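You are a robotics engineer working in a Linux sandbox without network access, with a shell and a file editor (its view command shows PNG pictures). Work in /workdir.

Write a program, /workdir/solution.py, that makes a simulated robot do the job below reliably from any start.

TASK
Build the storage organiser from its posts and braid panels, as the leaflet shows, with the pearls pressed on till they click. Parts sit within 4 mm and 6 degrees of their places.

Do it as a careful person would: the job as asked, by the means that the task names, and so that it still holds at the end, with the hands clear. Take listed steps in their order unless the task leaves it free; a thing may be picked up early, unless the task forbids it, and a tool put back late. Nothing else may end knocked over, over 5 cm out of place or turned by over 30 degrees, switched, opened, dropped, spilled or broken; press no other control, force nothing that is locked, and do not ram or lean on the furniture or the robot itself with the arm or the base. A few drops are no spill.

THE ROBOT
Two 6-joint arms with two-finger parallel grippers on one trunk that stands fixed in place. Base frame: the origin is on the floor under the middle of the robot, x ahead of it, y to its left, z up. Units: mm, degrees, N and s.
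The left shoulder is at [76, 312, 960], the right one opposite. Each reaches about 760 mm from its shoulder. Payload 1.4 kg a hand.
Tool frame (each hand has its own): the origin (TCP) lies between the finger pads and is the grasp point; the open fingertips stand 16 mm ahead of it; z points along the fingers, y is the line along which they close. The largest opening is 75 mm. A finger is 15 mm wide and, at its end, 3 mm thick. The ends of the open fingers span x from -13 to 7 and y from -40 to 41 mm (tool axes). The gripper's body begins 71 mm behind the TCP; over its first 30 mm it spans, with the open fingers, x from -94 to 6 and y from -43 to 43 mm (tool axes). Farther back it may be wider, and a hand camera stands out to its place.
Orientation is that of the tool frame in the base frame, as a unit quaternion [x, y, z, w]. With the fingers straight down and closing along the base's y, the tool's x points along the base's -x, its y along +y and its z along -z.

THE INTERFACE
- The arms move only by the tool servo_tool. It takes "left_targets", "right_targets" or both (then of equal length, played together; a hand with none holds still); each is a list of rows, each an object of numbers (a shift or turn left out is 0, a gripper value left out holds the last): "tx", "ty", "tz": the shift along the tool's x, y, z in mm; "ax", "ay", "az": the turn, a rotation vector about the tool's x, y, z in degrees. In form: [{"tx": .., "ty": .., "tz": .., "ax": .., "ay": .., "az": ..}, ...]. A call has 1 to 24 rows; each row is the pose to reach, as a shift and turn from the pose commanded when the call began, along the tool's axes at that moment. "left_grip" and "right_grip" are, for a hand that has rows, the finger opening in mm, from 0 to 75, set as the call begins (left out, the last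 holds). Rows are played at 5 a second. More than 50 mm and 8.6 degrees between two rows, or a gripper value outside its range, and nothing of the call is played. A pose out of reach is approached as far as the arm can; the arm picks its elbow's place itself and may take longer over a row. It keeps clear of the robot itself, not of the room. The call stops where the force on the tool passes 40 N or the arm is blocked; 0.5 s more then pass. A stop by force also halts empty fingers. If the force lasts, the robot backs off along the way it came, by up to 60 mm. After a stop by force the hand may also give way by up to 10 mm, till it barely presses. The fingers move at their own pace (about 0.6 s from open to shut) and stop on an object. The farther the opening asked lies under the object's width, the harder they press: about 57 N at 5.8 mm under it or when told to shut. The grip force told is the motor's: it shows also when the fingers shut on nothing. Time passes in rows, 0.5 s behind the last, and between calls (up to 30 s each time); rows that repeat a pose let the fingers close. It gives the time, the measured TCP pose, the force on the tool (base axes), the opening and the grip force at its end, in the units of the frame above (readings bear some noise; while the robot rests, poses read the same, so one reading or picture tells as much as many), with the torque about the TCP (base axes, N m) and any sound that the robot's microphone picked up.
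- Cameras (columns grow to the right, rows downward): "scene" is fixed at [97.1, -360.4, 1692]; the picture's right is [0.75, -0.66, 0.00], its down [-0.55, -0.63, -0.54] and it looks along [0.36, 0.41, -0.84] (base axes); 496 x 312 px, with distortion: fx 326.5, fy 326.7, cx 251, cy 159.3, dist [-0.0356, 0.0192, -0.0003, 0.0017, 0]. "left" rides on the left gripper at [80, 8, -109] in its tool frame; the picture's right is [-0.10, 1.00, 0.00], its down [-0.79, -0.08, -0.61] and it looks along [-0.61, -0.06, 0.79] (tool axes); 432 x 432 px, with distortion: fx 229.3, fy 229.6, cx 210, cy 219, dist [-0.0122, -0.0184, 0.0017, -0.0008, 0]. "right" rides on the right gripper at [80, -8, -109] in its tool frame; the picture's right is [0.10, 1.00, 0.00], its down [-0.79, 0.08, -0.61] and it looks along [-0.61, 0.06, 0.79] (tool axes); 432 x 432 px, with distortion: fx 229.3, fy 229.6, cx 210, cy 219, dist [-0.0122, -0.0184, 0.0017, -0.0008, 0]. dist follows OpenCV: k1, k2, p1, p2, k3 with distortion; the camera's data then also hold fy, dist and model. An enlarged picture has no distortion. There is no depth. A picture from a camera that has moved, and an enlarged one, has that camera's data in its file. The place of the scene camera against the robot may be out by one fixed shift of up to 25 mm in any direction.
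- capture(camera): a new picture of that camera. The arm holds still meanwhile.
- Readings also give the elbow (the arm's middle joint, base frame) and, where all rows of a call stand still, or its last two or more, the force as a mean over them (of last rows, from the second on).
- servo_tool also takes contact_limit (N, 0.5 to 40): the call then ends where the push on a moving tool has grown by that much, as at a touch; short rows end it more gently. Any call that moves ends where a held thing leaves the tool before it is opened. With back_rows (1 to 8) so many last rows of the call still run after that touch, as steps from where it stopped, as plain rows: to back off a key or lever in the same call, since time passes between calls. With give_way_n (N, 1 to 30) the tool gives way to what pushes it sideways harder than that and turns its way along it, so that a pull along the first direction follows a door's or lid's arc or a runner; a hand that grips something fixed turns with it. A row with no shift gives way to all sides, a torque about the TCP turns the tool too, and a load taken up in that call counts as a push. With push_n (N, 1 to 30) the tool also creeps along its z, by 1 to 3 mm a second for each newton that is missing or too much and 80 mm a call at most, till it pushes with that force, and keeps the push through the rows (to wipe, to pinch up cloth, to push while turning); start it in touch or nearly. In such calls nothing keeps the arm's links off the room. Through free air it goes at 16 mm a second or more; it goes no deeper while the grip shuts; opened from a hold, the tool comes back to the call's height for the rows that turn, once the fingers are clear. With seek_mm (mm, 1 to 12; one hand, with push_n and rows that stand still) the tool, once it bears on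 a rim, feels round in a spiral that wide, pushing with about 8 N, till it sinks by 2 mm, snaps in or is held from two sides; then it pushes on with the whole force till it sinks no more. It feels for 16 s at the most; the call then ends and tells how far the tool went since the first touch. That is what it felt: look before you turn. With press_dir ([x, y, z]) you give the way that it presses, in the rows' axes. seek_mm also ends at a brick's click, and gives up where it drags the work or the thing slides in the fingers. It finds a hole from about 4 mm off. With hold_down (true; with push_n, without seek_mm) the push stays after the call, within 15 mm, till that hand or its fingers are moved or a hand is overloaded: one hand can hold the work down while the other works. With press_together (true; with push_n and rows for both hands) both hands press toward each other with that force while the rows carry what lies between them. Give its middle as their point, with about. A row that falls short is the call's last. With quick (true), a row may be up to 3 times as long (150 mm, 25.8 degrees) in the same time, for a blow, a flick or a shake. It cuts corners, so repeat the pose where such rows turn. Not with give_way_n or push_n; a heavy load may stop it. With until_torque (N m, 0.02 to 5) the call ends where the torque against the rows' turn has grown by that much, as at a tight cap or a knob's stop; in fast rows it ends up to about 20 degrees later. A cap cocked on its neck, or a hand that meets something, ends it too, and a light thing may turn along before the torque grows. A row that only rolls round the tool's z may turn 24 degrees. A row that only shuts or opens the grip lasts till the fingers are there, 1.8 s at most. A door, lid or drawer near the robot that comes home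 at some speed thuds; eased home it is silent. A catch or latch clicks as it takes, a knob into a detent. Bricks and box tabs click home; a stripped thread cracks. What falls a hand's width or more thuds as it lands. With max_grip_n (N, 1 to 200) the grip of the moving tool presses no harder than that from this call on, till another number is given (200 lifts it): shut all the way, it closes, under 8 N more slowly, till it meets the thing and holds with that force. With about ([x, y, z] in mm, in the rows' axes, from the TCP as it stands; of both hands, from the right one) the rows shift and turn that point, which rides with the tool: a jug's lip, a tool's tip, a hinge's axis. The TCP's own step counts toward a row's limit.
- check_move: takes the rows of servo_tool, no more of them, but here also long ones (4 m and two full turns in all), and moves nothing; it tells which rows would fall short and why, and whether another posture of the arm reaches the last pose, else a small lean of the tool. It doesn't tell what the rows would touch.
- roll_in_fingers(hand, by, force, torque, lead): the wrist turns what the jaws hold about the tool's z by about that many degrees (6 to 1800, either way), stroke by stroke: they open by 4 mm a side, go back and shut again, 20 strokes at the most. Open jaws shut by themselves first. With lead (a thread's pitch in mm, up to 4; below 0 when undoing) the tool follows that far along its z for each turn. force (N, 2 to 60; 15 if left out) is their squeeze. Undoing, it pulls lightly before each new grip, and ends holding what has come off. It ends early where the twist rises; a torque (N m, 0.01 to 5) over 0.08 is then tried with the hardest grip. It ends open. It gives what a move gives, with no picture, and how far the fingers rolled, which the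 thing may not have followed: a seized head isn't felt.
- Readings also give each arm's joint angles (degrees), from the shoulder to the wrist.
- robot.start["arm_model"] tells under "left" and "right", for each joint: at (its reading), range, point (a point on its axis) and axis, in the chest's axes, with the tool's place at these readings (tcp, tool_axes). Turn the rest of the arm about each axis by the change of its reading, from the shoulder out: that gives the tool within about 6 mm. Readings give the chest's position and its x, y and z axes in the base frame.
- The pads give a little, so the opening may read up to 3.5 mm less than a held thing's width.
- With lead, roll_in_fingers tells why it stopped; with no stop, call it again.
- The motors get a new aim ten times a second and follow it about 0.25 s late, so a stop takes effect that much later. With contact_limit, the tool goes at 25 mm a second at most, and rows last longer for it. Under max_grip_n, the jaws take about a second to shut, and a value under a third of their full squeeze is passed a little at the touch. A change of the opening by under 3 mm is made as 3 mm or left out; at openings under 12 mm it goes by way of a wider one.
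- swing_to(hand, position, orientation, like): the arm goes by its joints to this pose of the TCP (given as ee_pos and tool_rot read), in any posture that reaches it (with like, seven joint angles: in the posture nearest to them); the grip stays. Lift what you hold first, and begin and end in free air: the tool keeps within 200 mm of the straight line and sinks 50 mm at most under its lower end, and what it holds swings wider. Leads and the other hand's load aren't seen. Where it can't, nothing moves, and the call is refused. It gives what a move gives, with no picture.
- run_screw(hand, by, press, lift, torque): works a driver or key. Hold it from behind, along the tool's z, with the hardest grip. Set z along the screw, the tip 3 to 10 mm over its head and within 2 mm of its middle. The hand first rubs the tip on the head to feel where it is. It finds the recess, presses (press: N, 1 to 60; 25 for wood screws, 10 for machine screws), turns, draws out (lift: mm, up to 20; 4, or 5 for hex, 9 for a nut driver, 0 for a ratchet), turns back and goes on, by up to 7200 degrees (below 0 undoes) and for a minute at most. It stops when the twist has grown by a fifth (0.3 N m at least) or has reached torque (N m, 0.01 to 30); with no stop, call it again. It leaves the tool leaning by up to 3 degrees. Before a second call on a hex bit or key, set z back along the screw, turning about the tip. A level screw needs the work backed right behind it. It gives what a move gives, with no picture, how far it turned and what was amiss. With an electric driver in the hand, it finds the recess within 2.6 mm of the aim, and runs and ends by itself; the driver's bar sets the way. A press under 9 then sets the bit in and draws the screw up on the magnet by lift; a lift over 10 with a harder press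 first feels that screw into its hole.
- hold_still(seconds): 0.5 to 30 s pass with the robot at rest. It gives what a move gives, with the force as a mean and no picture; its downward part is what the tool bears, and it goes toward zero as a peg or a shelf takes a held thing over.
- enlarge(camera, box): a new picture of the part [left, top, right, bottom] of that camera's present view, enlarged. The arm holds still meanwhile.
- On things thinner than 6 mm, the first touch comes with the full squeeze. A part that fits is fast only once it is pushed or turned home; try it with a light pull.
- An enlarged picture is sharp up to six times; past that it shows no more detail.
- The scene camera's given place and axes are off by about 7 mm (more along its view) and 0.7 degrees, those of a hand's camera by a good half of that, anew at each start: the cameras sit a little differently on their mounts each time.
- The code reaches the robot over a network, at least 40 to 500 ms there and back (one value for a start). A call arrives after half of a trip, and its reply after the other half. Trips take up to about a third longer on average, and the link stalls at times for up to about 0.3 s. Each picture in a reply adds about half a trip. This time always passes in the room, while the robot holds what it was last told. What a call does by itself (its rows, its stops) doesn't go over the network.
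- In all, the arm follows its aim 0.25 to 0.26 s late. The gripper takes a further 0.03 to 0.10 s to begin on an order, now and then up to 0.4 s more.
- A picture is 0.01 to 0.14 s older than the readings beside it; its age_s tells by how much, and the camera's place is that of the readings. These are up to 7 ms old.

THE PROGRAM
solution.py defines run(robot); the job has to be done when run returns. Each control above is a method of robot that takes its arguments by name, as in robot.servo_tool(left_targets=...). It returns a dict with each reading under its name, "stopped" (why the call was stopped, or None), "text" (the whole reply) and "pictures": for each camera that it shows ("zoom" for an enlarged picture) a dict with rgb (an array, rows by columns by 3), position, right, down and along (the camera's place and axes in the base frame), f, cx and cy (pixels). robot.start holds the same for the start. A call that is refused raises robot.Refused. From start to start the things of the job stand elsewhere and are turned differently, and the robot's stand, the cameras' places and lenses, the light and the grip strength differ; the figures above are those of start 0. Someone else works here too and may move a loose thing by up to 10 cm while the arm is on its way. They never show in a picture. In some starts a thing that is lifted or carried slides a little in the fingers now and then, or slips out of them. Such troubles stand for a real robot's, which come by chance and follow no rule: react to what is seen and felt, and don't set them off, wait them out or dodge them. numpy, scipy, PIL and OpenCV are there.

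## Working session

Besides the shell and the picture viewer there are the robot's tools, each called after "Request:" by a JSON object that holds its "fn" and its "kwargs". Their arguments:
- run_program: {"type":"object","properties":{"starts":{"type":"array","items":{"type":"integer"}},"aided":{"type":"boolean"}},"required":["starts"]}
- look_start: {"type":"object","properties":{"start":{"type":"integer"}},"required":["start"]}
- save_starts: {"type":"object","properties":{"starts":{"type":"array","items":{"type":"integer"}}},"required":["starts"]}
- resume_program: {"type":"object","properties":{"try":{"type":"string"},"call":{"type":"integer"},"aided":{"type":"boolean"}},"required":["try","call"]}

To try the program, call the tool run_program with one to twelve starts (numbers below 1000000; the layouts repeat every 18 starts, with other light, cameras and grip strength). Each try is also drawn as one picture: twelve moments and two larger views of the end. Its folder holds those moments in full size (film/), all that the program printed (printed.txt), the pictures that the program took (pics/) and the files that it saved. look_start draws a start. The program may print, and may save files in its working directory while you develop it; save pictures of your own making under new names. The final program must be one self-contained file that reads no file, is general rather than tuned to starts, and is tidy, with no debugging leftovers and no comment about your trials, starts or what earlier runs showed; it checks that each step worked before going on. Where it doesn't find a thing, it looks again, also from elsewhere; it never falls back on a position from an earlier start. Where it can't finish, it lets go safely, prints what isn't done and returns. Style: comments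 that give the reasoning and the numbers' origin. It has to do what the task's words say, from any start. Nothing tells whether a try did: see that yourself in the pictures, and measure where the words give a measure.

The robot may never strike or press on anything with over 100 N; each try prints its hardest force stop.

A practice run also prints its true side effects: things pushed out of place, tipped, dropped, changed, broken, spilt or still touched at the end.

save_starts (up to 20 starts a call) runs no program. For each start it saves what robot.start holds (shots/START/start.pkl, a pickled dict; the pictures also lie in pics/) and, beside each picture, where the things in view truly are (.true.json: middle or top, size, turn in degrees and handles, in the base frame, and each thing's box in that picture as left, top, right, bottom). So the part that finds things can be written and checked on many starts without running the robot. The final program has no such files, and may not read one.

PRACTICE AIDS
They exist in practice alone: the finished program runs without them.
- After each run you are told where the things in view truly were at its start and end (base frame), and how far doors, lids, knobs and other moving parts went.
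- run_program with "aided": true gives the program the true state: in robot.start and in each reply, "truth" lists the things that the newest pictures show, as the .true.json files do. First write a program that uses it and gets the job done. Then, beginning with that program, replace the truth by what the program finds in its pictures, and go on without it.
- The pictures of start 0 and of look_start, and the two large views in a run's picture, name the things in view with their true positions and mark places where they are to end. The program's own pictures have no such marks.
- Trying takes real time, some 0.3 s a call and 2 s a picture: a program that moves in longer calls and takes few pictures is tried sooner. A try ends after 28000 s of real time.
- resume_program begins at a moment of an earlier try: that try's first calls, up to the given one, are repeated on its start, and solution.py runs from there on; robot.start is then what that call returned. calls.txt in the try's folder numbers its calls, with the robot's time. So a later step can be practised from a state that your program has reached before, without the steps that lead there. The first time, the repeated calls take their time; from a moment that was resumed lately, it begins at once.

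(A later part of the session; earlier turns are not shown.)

View /workdir/tmp/m.png

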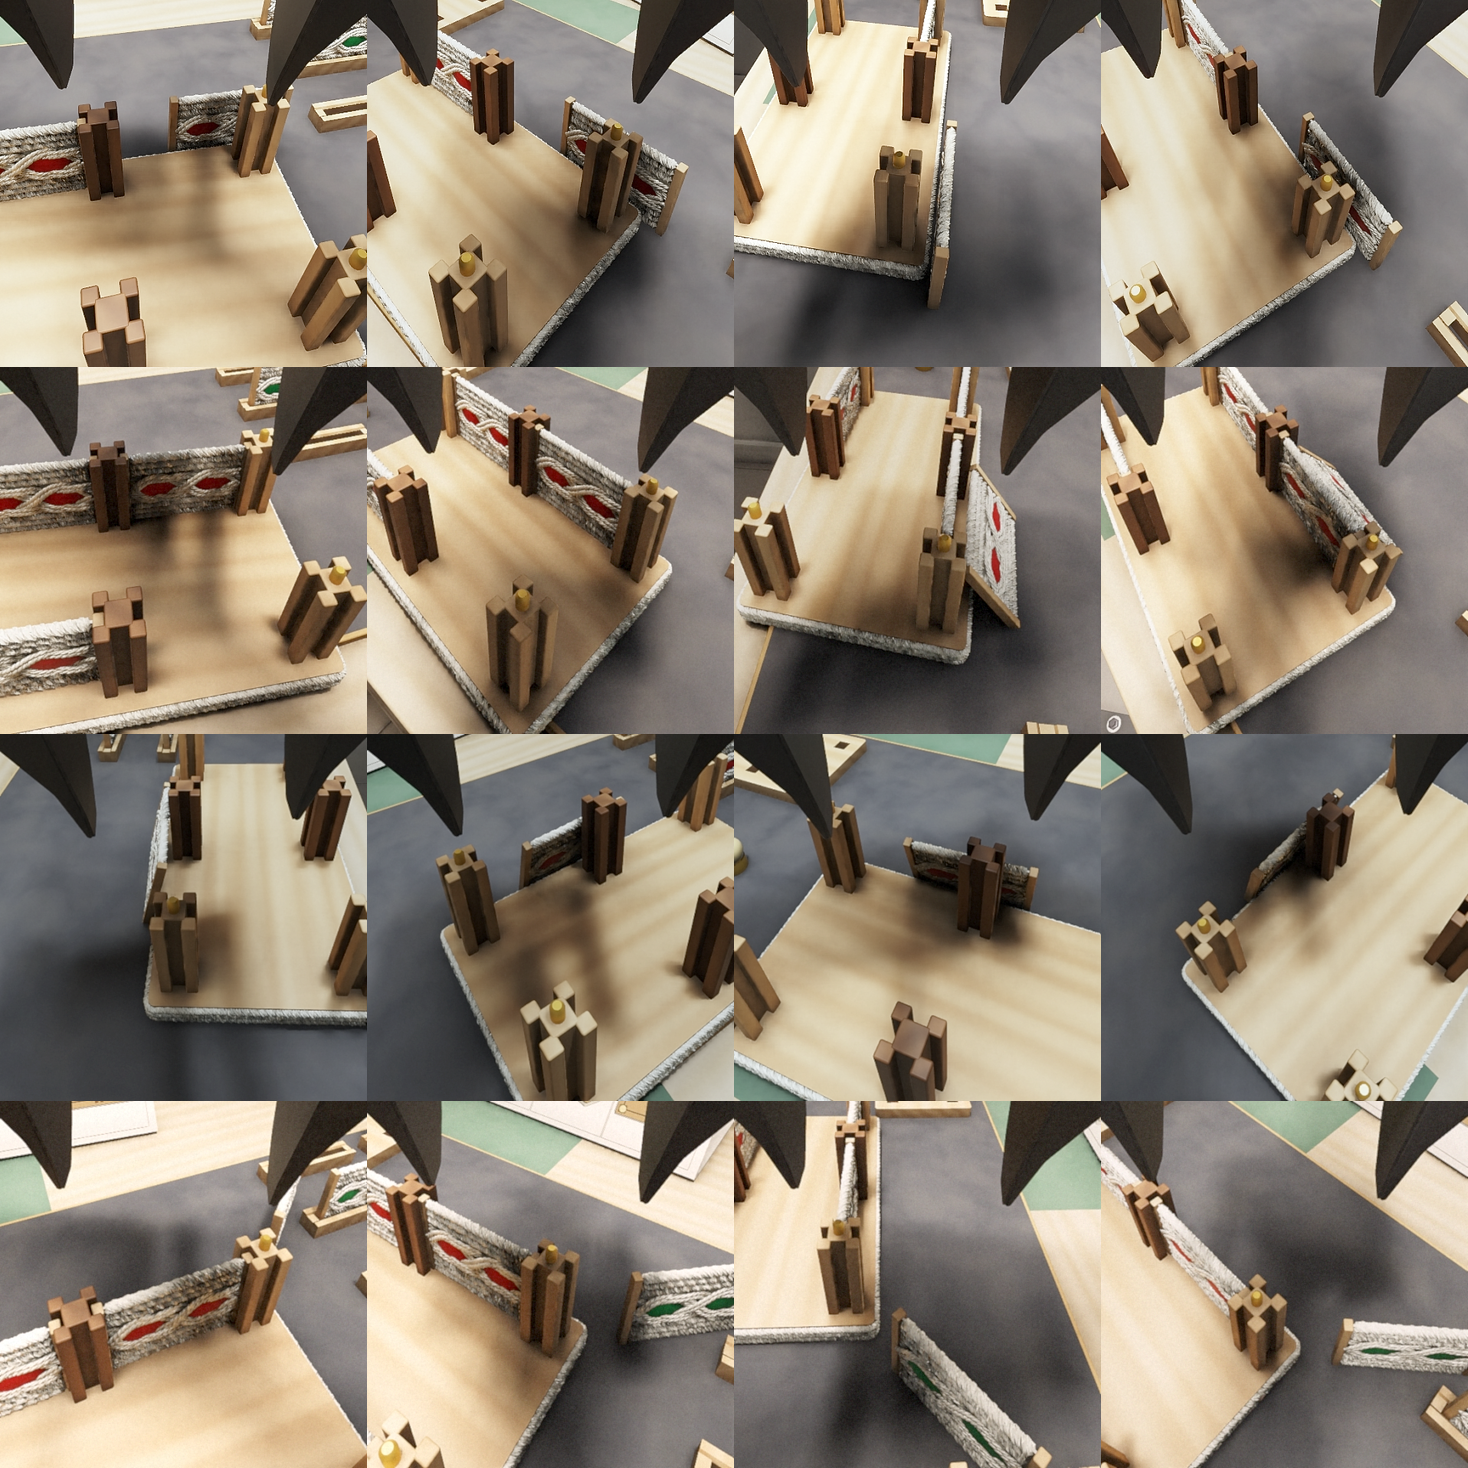

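```bash
cd /workdir && cat tmp/lg.sh; W=150 tmp/lg.sh 034 39 292 303; W=150 tmp/lg.sh 034 43 286 298;  W=150 tmp/lg.sh 034 43 315 324; W=150 tmp/lg.sh 034 43 798 910; W=150 tmp/lg.sh 034 46 255 266; W=150 tmp/lg.sh 034 44 228 239
```

```text
#!/bin/bash
# compact log view: lg.sh run start from to
awk -v a=${3:-0} -v b=${4:-99999} '{n=($1=="!")?$2:$1} n+0>=a && n+0<=b && $1!="=="' runs/$1_start$2/log.txt | tr -s ' ' | sed 's/\[ /[/g; s/np.float64//g' | cut -c1-${W:-190}
 294 refind 0.95 77 [-2.2 -2.2 1.4 -0.2 -0.2 0. ]
 297 took pearl 21.8 [-0.3 -0.3 -0.1 0.2 -0.1 -0.1]
 ! 301 servo_tool ['stopped in row 4 (left hand): the held thing left the tool; the commanded pose is now the measured one']
 301 TROUBLE the left arm did not get there: stopped in row 4 (left hand): the held thing left the tool; the commanded pose is now the measured one
 302 LOST pearl [491.4 500.3 791.2]
 286 inspect 0.82 726 0.89 266 [-1.3 0.4 -1.4 0.1 -0. -0.4] [0.1 0.1 -0.4 -0.1 -0.4 0.1]
 286 seated [-0.1 0.2 0.7 0.3 -0.3 -0. ]
 288 PLAN pearl [522. 193. 760.] 87 left set_down cost 66 tilt 25 skew 0 [437. 357.] 23
 295 refind 1.0 99 [-0.1 1.8 -0.4 -0.7 -0.2 0. ]
 ! 297 servo_tool ['stopped in row 3 (left hand): the held thing left the tool; the commanded pose is now the measured one']
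 297 TROUBLE the left arm did not get there: stopped in row 3 (left hand): the held thing left the tool; the commanded pose is now the measured one
 315 gone pearl [523.6 193.5 760.1]
 315 found [('pearl', [678.0, 267.0, 751.0], 88)] []
 315 found [] []
 315 PLAN pearl [366. 226. 759.] 87 left set_down cost 84 tilt 20 skew 0 [437. 357.] 23
 318 refind 1.0 110 [-3.7 0.9 0.7 -0.1 0.9 0. ]
 321 took pearl 22.0 [2.4 2.5 -1.4 -0.4 0.7 -0.1]
 ! 323 servo_tool ['stopped in row 1 (left hand): the held thing left the tool; the commanded pose is now the measured one']
 323 TROUBLE the left arm did not get there: stopped in row 1 (left hand): the held thing left the tool; the commanded pose is now the measured one
 324 LOST pearl [366.6 228. 828.9]
 799 refind 0.97 87 [0.7 1.6 2.1 -0.3 -0.6 0. ]
 802 took pearl 22.0 [1.3 1.8 0.9 -0. -0.2 -0. ]
 ! 806 servo_tool ['stopped in row 4 (left hand): the held thing left the tool; the commanded pose is now the measured one']
 806 TROUBLE the left arm did not get there: stopped in row 4 (left hand): the held thing left the tool; the commanded pose is now the measured one
 807 LOST pearl [435.7 359.5 797.7]
 821 found [('pearl', [444.0, 352.0, 764.0], 0)] []
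 821 found [] []
 821 PLAN pearl [444. 352. 764.] 0 left set_down cost 60 tilt 19 skew 0 [437. 357.] 23
 823 refind 0.98 94 [-0. 0.4 0.7 0.1 -0.1 -5.5]
 826 took pearl 22.0 [1.4 1.2 1.6 -0. 0. -0.1]
 828 set [2.2 -0.7 -1.1 -0.1 0.6 -0.2] [-5.6 -0.8 14.2]
 831 PLAN pearl [434. 357. 764.] 0 left set_down cost 60 tilt 19 skew 0 [437. 357.] 23
 834 refind 1.0 96 [0.1 0.8 1.2 0.2 -0.1 0.9]
 837 took pearl 22.0 [-0.4 0.2 0.5 0.1 0.1 0. ]
 839 set [2.3 -0.5 -1.1 0.1 0.5 0. ] [-2.1 0.2 10.8]
 842 PLAN pearl [434. 356. 764.] 0 left set_down cost 60 tilt 19 skew 0 [437. 357.] 23
 845 refind 0.98 93 [0.1 2.7 1.1 0.1 -0.2 -1.2]
 848 took pearl 22.0 [-0.2 0.4 -1. -0.1 -0.1 -0. ]
 850 set [2.1 -0.5 -1. 0. 0.6 0.2] [-0.9 0.8 12.1]
 853 PLAN pearl [434. 358. 764.] 0 left set_down cost 60 tilt 19 skew 0 [437. 357.] 23
 856 refind 0.94 90 [-0.3 0. 1. 0.1 -0.2 6.6]
 859 took pearl 22.0 [-0.5 0.3 2. -0.1 0. 0.1]
 861 set [2.2 -1. -1.3 0.1 0.2 0.2] [-3. 0.1 9.6]
 864 PLAN pearl [434. 356. 764.] 0 left set_down cost 60 tilt 19 skew 0 [437. 357.] 23
 867 refind 0.98 93 [-0.1 1.4 1.2 0.2 -0.2 0.7]
 870 took pearl 22.0 [-0. 0.2 0.1 0. 0. 0.1]
 872 set [2.6 -0.3 -1.3 -0.1 0.4 0.2] [-4.5 0.6 14. ]
 875 PLAN pearl [434. 357. 764.] 0 left set_down cost 60 tilt 19 skew 0 [437. 357.] 23
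 878 refind 0.99 76 [-0.5 1.5 1.7 0.1 -0. -2.3]
 881 took pearl 22.0 [0.6 -0.7 -1.1 -0.1 -0.1 0.1]
 883 set [2.3 -0.4 -1.5 0.1 0.5 0. ] [-6.7 -0.1 14. ]
 886 PLAN pearl [434. 357. 764.] 0 left set_down cost 60 tilt 19 skew 0 [437. 357.] 23
 889 refind 0.98 91 [1.6 1.8 1.1 0.1 -0.2 -15.2]
 892 took pearl 22.0 [-0.7 0.9 1. -0.1 0. 0.1]
 894 set [1.9 0.1 -1.1 0. 0.6 -0.1] [-1.5 0.1 12.4]
 897 PLAN pearl [434. 357. 764.] 0 left set_down cost 60 tilt 19 skew 0 [437. 357.] 23
 900 refind 0.99 95 [0.4 2.6 0.9 0.1 -0.2 1.9]
 903 took pearl 22.0 [-0.5 -0.8 -0.1 0. 0. 0.1]
 905 set [2.5 -0.2 -0.5 0.2 0.6 0.2] [-2.2 -0.1 10.5]
 259 refind 0.95 270 [0.1 0.6 1.7 0.2 0.3 0.4]
 263 took light post 21.3 [1.6 0.6 0.4 0.1 0.1 0.1]
 ! 265 servo_tool ['stopped in row 1 (left hand): the held thing left the tool; the commanded pose is now the measured one']
 265 TROUBLE the left arm did not get there: stopped in row 1 (left hand): the held thing left the tool; the commanded pose is now the measured one
 266 LOST light post [265.2 218.3 863.9]
 233 refind 0.97 259 [-0.4 0.9 1.6 0.1 -0.8 0.4]
 236 took dark post 21.0 [0.7 1.2 1.5 0.1 0.2 0.3]
 ! 238 servo_tool ['heard: thud', 'stopped in row 8 (left hand): the held thing left the tool; the commanded pose is now the measured one']
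 238 TROUBLE the left arm did not get there: stopped in row 8 (left hand): the held thing left the tool; the commanded pose is now the measured one
 239 LOST dark post [431.2 159.3 928.4]
```

```bash
cd /workdir; wc -l src/*.py; cat ed.py; cat exp/main.py; cat exp/inject.py; cat build.py
```

```text
   136 src/a_geom.py
   186 src/b_parts.py
   307 src/c_vision.py
   203 src/d_kin.py
   172 src/e_arm.py
   244 src/f_plan.py
   372 src/g_find.py
   966 src/h_job.py
  2586 total
def sub(path,old,new,count=1):
    path='/workdir/'+path; s=open(path).read(); assert old in s,(path,old[:70]); open(path,'w').write(s.replace(old,new,count))
def between(path,a,b,new):
    path='/workdir/'+path; s=open(path).read(); i=s.index(a); j=s.index(b,i+1) if b else len(s); open(path,'w').write(s[:i]+new+s[j:])
A,B,C,D,E,F,G,J=['src/'+n+'.py' for n in 'a_geom b_parts c_vision d_kin e_arm f_plan g_find h_job'.split()]
RESUME=None
LIMIT=1000; MOST_SETBACKS=6
def run(robot):
    job=restore(Counted(robot),RESUME) if RESUME else Job(Counted(robot))
    step=Job.step
    def logged(self):
        if not any(a.held for a in self.arms):
            save(self)
            if COUNT[0]>LIMIT: raise Stuck('limit')
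        step(self)
    Job.step=logged
    try: job.build(); save(job); print('done; setbacks',job.setbacks,COUNT[0],round(time.process_time()))
    except Stuck as e: print('STUCK',e,COUNT[0],job.setbacks,len(job.built())); P('STUCK',e)
    if COUNT[0]<=LIMIT: job.withdraw()
    import resource
    P('END',[pl.kind for pl in job.places if not pl.part],resource.getrusage(0).ru_maxrss>>10,'MB')
# development only: lets one flat part fall in transit, to practise the recovery
import random
INJ=dict(n=0,armed=False,rng=None)
_ip=Job.insert_panel; _follow=Arm.follow
def insert_panel(self,arm,place,yaw):
    if INJ['rng'] is None:
        INJ['rng']=random.Random(int(self.base.pose[0,3]*1000)); INJ['k']=INJ['rng'].choice([0,1,2,3,4,5,5,4,6])
    INJ['armed']=INJ['n']==INJ['k']; INJ['n']+=1
    return _ip(self,arm,place,yaw)
Job.insert_panel=insert_panel
def follow(self,path,rest=0,**o):
    if INJ['armed'] and self.held and 'grip' in o and len(path)>4:
        INJ['armed']=False; k=max(1,int(len(path)*INJ['rng'].uniform(.15,.85)))
        _follow(self,path[:k]); P('   INJECT',COUNT[0],self.held.kind,(self.pose@self.grasp)[:3,3])
        self.play(path[k:k+2],grip=20); self.fingers(0); raise Trouble('injected')
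    return _follow(self,path,rest,**o)
Arm.follow=follow
import sys,glob,re
out=''.join(open(f).read() for f in sorted(glob.glob('/workdir/src/[a-y]_*.py')))
if len(sys.argv)==1:
    out='\n'.join(l for l in out.split('\n') if not l.endswith('#D') and not l.strip().startswith('self.trace('))
    out=re.sub(r'\n{4,}','\n\n\n',out).rstrip()+'\n'
    assert 'trace' not in out and 'DEBUG' not in out
for f in sys.argv[1:]: out+='\n\n'+open(f).read()
open('/workdir/solution.py','w').write(out); compile(out,'s','exec'); print(len(out.splitlines()),'lines')
```

```bash
cd /workdir; cat src/a_geom.py src/b_parts.py
```

```text
import contextlib
import copy
import functools
import itertools

import cv2
import numpy as np
from scipy.spatial import ConvexHull, cKDTree
from scipy.spatial.distance import cdist
from scipy.spatial.transform import Rotation

# ---------------------------------------------------------------- geometry
# A pose is a 4 x 4 matrix. Lengths are mm, angles degrees.

EX, EY, EZ = np.eye(3)


def turn(vector):
    return cv2.Rodrigues(np.radians(np.asarray(vector, float)))[0]


def turn_of(matrix):
    return np.degrees(cv2.Rodrigues(np.ascontiguousarray(matrix))[0][:, 0])


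def pose(shift=(0, 0, 0), rot=None):
    out = np.eye(4)
    out[:3, 3] = shift
    if rot is not None:
        out[:3, :3] = rot
    return out


def pose6(six):
    return pose(six[:3], turn(six[3:6]))


def six_of(frame):
    return np.r_[frame[:3, 3], turn_of(frame[:3, :3])]


def flat(x, y, z, yaw):
    return pose((x, y, z), turn((0, 0, yaw)))


def inv(frame):
    return pose(-frame[:3, :3].T @ frame[:3, 3], frame[:3, :3].T)


def apply(frame, points):
    return np.asarray(points, float) @ frame[:3, :3].T + frame[:3, 3]


def shifted(frame, shift):
    return pose(frame[:3, 3] + shift, frame[:3, :3])


def yaw_of(frame):
    return np.degrees(np.arctan2(frame[1, 0], frame[0, 0]))


def lean_of(frame):
    return np.degrees(np.arccos(np.clip(frame[2, 2], -1, 1)))


def wrap(angle, period=360.0):
    return (angle + period / 2) % period - period / 2


def unit(vector):
    return vector / np.maximum(np.linalg.norm(vector, axis=-1, keepdims=True), 1e-9)


def tool_axes(yaw, tilt, side=0.0):
    """Fingers down, leaned by tilt away from the camera and by side along the closing line."""
    return turn((0, 0, yaw)) @ turn((0, -tilt, 0)) @ turn((side, 0, 0)) @ np.diag([-1.0, 1, -1])


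class Solid:
    """A convex body, kept as its corners and its faces (normal . point <= offset)."""

    def __init__(self, corners, faces=None):
        self.corners = np.asarray(corners, float)
        if faces is None:
            faces = np.unique(np.round(ConvexHull(self.corners).equations, 5), axis=0)
        self.faces = faces

    def at(self, frame):
        return Solid(apply(frame, self.corners), self.faces @ inv(frame))

    def hides(self, eye, points, grow=-0.15):
        """Whether the sight line from eye to each point passes through the body."""
        start = self.faces[:, :3] @ eye + self.faces[:, 3] - grow
        rate = (points - eye) @ self.faces[:, :3].T
        rate[np.abs(rate) < 1e-9] = 1e-9
        cross = -start / rate
        enter = np.where(rate < 0, cross, 0).max(1)
        leave = np.where(rate > 0, cross, 1).min(1)
        return enter < leave

    def distance(self, points):
        """A lower bound of each point's distance, negative inside."""
        return (points @ self.faces[:, :3].T + self.faces[:, 3]).max(-1)


def box(x0, x1, y0, y1, z0, z1):
    faces = np.c_[np.r_[-np.eye(3), np.eye(3)], [min(x0, x1), min(y0, y1), min(z0, z1),
                                                 -max(x0, x1), -max(y0, y1), -max(z0, z1)]]
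    return Solid(list(itertools.product((x0, x1), (y0, y1), (z0, z1))), faces)


def lines(segments, step):
    """Samples along straight edges: rows of point (3), direction (3) and polarity.

    Polarity +1 means that the picture is brighter on the left of the direction, as seen
    from the camera; 0 leaves it open.
    """
    rows = []
    for a, b, *sign in segments:
        a, b = np.array(a, float), np.array(b, float)
        length = np.linalg.norm(b - a)
        trim = min(0.22, 1.5 / length)
        for t in np.linspace(trim, 1 - trim, max(2, int(round(length / step)) + 1)):
            rows.append(np.r_[a + t * (b - a), (b - a) / length, sign[0] if sign else 0])
    return np.array(rows)


def ring(corners, sign=0):
    return [(a, b, sign) for a, b in zip(corners, list(corners[1:]) + [corners[0]])]


def square(x, y, z, half):
    return [(x - half, y - half, z), (x + half, y - half, z),
            (x + half, y + half, z), (x - half, y + half, z)]


# ---------------------------------------------------------------- the kit
# Sizes were measured in enlarged pictures of the parts.

BOARD_Z = 749.0                  # top of the black work board; the table is 9 mm lower
TABLE_Z = 740.0
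BASE_Z = 765.0                   # top of the base
PITCH = 100.0                    # between neighbouring holes of the base
HOLE = 6.3                       # half width of a hole
TENON, TENON_LENGTH = 5.8, 12.0  # half width and length of a post's foot
POST_HEIGHT = 66.0               # from its shoulder to its top
CORE, LUG, GROOVE = 6.0, 11.0, 3.9
STUD_RADIUS, STUD_HEIGHT = 2.95, 8.5
BALL_RADIUS, BALL_Z = 12.0, 18.3
COLLAR_RADIUS, COLLAR_HEIGHT = 11.1, 11.0
PANEL_HALF, PANEL_THICK, PANEL_HEIGHT, STILE = 43.0, 3.0, 62.0, 5.0
LEAF_Y, LEAF_HALF = 18.5, 6.2    # a leaf's middle from the panel's, and half its height
DIVIDER_HEIGHT = 108.0
CORNERS = [(1, 1), (-1, 1), (-1, -1), (1, -1)]


class Shape:
    """Convex solids for hiding and collisions, and the edges that a camera can see."""

    def __init__(self, solids, segments, step, curved=None):
        self.solids, self.curved, self.leaves = solids, curved, np.zeros((0, 3))
        self.straight = lines(segments, step) if segments else np.zeros((0, 7))
        corners = np.vstack([solid.corners for solid in solids] or [np.zeros((1, 3))])
        self.centre, self.half = (corners.max(0) + corners.min(0)) / 2, np.ptp(corners, axis=0) / 2
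        self.height = 2 * self.half[2]
        self.bounds = box(*np.c_[corners.min(0), corners.max(0)].ravel())

    def skin(self):
        """Points all over the bounding box, about 11 mm apart."""
        cells = np.stack(np.meshgrid(*[np.linspace(-1, 1, int(h / 5.5) + 2) for h in self.half]), -1)
        return self.centre + self.half * cells[np.abs(cells).max(-1) == 1]

    def edges(self, eye):
        rows = self.straight
        for solid in self.solids:
            rows = rows[~solid.hides(eye, rows[:, :3], -0.35)]
        return np.r_[rows, self.curved(eye)] if self.curved else rows


def circle(centre, axis, radius, count):
    u = unit(np.cross(axis, EX if abs(axis[0]) < 0.9 else EY))
    v = np.cross(axis, u)
    angle = np.linspace(0, 2 * np.pi, count, endpoint=False)[:, None]
    out = np.cos(angle) * u + np.sin(angle) * v
    return np.c_[centre + radius * out, np.cross(axis, out), np.zeros(count)]


def flanks(eye, radius, z0, z1, count):
    """The two outlines of an upright cylinder."""
    spread = np.arccos(min(1.0, radius / max(np.hypot(*eye[:2]), 1e-6)))
    angles = np.arctan2(eye[1], eye[0]) + np.array([-spread, spread])
    return np.array([(radius * np.cos(a), radius * np.sin(a), z, 0, 0, 1, 0)
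                     for a in angles for z in np.linspace(z0, z1, count)])


def prism(radius, z0, z1):
    return Solid(np.r_[circle(z0 * EZ, EZ, radius, 12), circle(z1 * EZ, EZ, radius, 12)][:, :3])


def stud_edges(eye):
    rim = circle((POST_HEIGHT + STUD_HEIGHT) * EZ, EZ, STUD_RADIUS - 1.3, 12)
    foot = circle(POST_HEIGHT * EZ, EZ, STUD_RADIUS, 16)
    return np.r_[flanks(eye, STUD_RADIUS, POST_HEIGHT + 1, POST_HEIGHT + 6, 5),
                 rim[rim[:, :2] @ eye[:2] < 0], foot[foot[:, :2] @ eye[:2] > 0]]


def post_shape(stud):
    """A square core with a lug at each corner; the origin is at the shoulder over the tenon."""
    top = POST_HEIGHT
    solids = [box(-CORE, CORE, -CORE, CORE, 0, top),
              box(-TENON, TENON, -TENON, TENON, -TENON_LENGTH, 0)]
    segments = ring(square(0, 0, -TENON_LENGTH, TENON))
    outer, inner = LUG - 0.2, GROOVE + 0.2    # the lugs' edges are slightly rounded
    for sx, sy in CORNERS:
        solids.append(box(sx * GROOVE, sx * LUG, sy * GROOVE, sy * LUG, 0, top))
        outline = [(sx * x, sy * y) for x, y in
                   [(CORE, inner), (outer, inner), (outer, outer), (inner, outer), (inner, CORE)]]
        segments += [((x, y, 1), (x, y, top - 1)) for x, y in outline[1:4]]
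        for z in (0.2, top - 0.2):
            segments += [((*a, z), (*b, z)) for a, b in zip(outline, outline[1:])] * 2
        segments += [((sx * TENON, sy * TENON, -TENON_LENGTH), (sx * TENON, sy * TENON, 0))] * 2
    for axis in (turn((0, 0, 90 * k)) for k in range(4)):
        segments.append((axis @ (CORE - 0.2, -GROOVE, top - 0.2), axis @ (CORE - 0.2, GROOVE, top - 0.2)))
    if stud:
        solids.append(prism(STUD_RADIUS, top, top + STUD_HEIGHT - 0.7))
    return Shape(solids, segments, 3.5, stud_edges if stud else None)


def pearl_edges(eye):
    """The ball's outline, the collar's flanks and rims, and the socket's mouth."""
    centre = BALL_Z * EZ
    reach = np.linalg.norm(eye - centre)
    toward = (eye - centre) / reach
    ball = circle(centre + toward * BALL_RADIUS ** 2 / reach, toward,
                  BALL_RADIUS * np.sqrt(1 - (BALL_RADIUS / reach) ** 2), 56)
    ball = ball[~COLLAR.hides(eye, ball[:, :3], 0.5) & (ball[:, 2] > COLLAR_HEIGHT + 1)]
    rows = [flanks(eye, COLLAR_RADIUS, 1.5, COLLAR_HEIGHT - 1.5, 7)]
    for z, facing in ((0.2, eye[2] < 0), (COLLAR_HEIGHT - 0.2, eye[2] > COLLAR_HEIGHT)):
        rim = circle(z * EZ, EZ, COLLAR_RADIUS - 0.15, 40)
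        rows.append(rim[facing | (((eye[:2] - rim[:, :2]) * rim[:, :2]).sum(1) > 0)])
    if eye[2] < -0.25 * reach:
        rows.append(circle(0 * EZ, EZ, 4.1, 16))
    rows = np.vstack(rows)
    sight = rows[:, :3] - eye
    along = np.clip((sight @ (centre - eye)) / (sight ** 2).sum(1), 0, 1)
    clear = np.linalg.norm(eye + along[:, None] * sight - centre, axis=1) > BALL_RADIUS + 0.2
    return np.r_[ball, rows[clear]]


def plate_shape(xs, ys, half_x, half_y, thick):
    """A drilled plate; the origin is the middle of its top, which is lighter than its holes."""
    holes = [edge for x in xs for y in ys for edge in ring(square(x, y, 0, HOLE), -1)]
    return Shape([box(-half_x, half_x, -half_y, half_y, -thick, 0)], holes, 2.0)


def block_shape(half_x, half_y, height):
    low, high = ([(half_x * sx, half_y * sy, z) for sx, sy in CORNERS] for z in (0, height))
    return Shape([box(-half_x, half_x, -half_y, half_y, 0, height)], ring(low) + ring(high) + list(zip(low, high)), 4.0)


def panel_shape():
    """Rope between two wooden stiles; the origin is the middle of the foot, x the face's normal.

    The rows of rope look alike, so it is the stiles' ends and the two leaves that tell the height.
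    """
    t, w, h = PANEL_THICK, PANEL_HALF, PANEL_HEIGHT
    segments = [((x, y - 2, z), (x, y + 2, z)) for x in (-t, t) for y in (-20, 20) for z in (0, h)]
    for outer, inner in ((w, w - STILE), (-w, STILE - w)):
        segments += [((x, y, 0), (x, y, h)) for x in (-t, t) for y in (outer, inner)]
        for z in (0, h):
            corners = np.array([(-t, inner, z), (-t, outer, z), (t, outer, z), (t, inner, z)])
            for a, b in zip(corners, corners[1:]):
                segments += [(a + share * (b - a), b - share * (b - a)) for share in (0, 0.1, 0.25)]
    leaves = []
    for face, y, up in itertools.product((-1, 1), (-LEAF_Y, LEAF_Y), (-1, 1)):
        z = h / 2 + up * LEAF_HALF
        segments += [((face * t, y - half, z), (face * t, y + half, z), face * up) for half in (4, 7)]
        leaves += [(face * t, y + along, h / 2 + up * above) for along, above in
                   [(-9, 1), (9, 1), (-5, 4), (5, 4), (0, 5), (0, 2)]]
    shape = Shape([box(-t, t, -w, w, 0, h)], segments, 4.0)
    shape.leaves = np.array(leaves)
    return shape


def divider_shape():
    """A board of a panel's size with a handle on top."""
    def slab(outline):
        return Solid([(x, y, z) for x in (-PANEL_THICK, PANEL_THICK) for y, z in outline])

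    def mirrored(half):
        return half + [(-y, z) for y, z in half[::-1]]

    foot = [(PANEL_HALF, 0), (PANEL_HALF, PANEL_HEIGHT), (35, 68)]
    handle = [(35, 96), (31.5, 104.5), (23, DIVIDER_HEIGHT)]
    slot = [(15, 78), (22, 81), (25, 88), (22, 95), (15, 98)]
    solids = [slab(mirrored(foot)), slab(mirrored([(35, 68), (35, 78)])), slab(mirrored([(34, 98)] + handle[1:]))]
    solids += [box(-PANEL_THICK, PANEL_THICK, sign * 25, sign * 35, 78, 98) for sign in (-1, 1)]
    segments = [edge for x in (-PANEL_THICK, PANEL_THICK) for outline in (foot + handle, slot)
                for edge in ring([(x, y, z) for y, z in mirrored(outline)])]
    segments += [((-PANEL_THICK, y, z), (PANEL_THICK, y, z)) for y, z in mirrored(foot[:2])]
    return Shape(solids, segments, 4.0)


COLLAR = prism(COLLAR_RADIUS, 0, COLLAR_HEIGHT)
PEARL = Shape([COLLAR, Solid(np.vstack([circle((BALL_Z + BALL_RADIUS * np.sin(a)) * EZ, EZ,
                                               BALL_RADIUS * np.cos(a), 8)[:, :3]
                                        for a in np.radians([-35, 0, 35, 70])]))],
              [], 0, pearl_edges)
LIGHT_POST, DARK_POST = post_shape(True), post_shape(False)
BASE = plate_shape((-PITCH / 2, PITCH / 2), (-PITCH, 0, PITCH), 70.5, 120.5, 16)
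BLOCK = plate_shape((-35, 35), (-60, 0, 60), 55, 80, 13)
STAND = block_shape(10, 51.5, 14.5)
BOARD = Shape([box(-160, 160, -440, 440, TABLE_Z - BOARD_Z, 0)],
              ring([(160 * sx, 440 * sy, 0) for sx, sy in CORNERS]), 12)
LEAFLET = Shape([box(0, 15, -210, 210, 0, 297)], ring([(0, -210, 0), (0, 210, 0), (0, 210, 297), (0, -210, 297)]), 12)
PANEL, DIVIDER = panel_shape(), divider_shape()
FLAT = (PANEL, DIVIDER)
LEAF_PATCH = np.array(list(itertools.product((-5, 5), (-34, 34), (21, 41))))      # a panel's leaves, with 3 mm to spare
SHAPES = {"light post": LIGHT_POST, "dark post": DARK_POST, "red panel": PANEL,
          "green panel": PANEL, "divider": DIVIDER, "pearl": PEARL}
```

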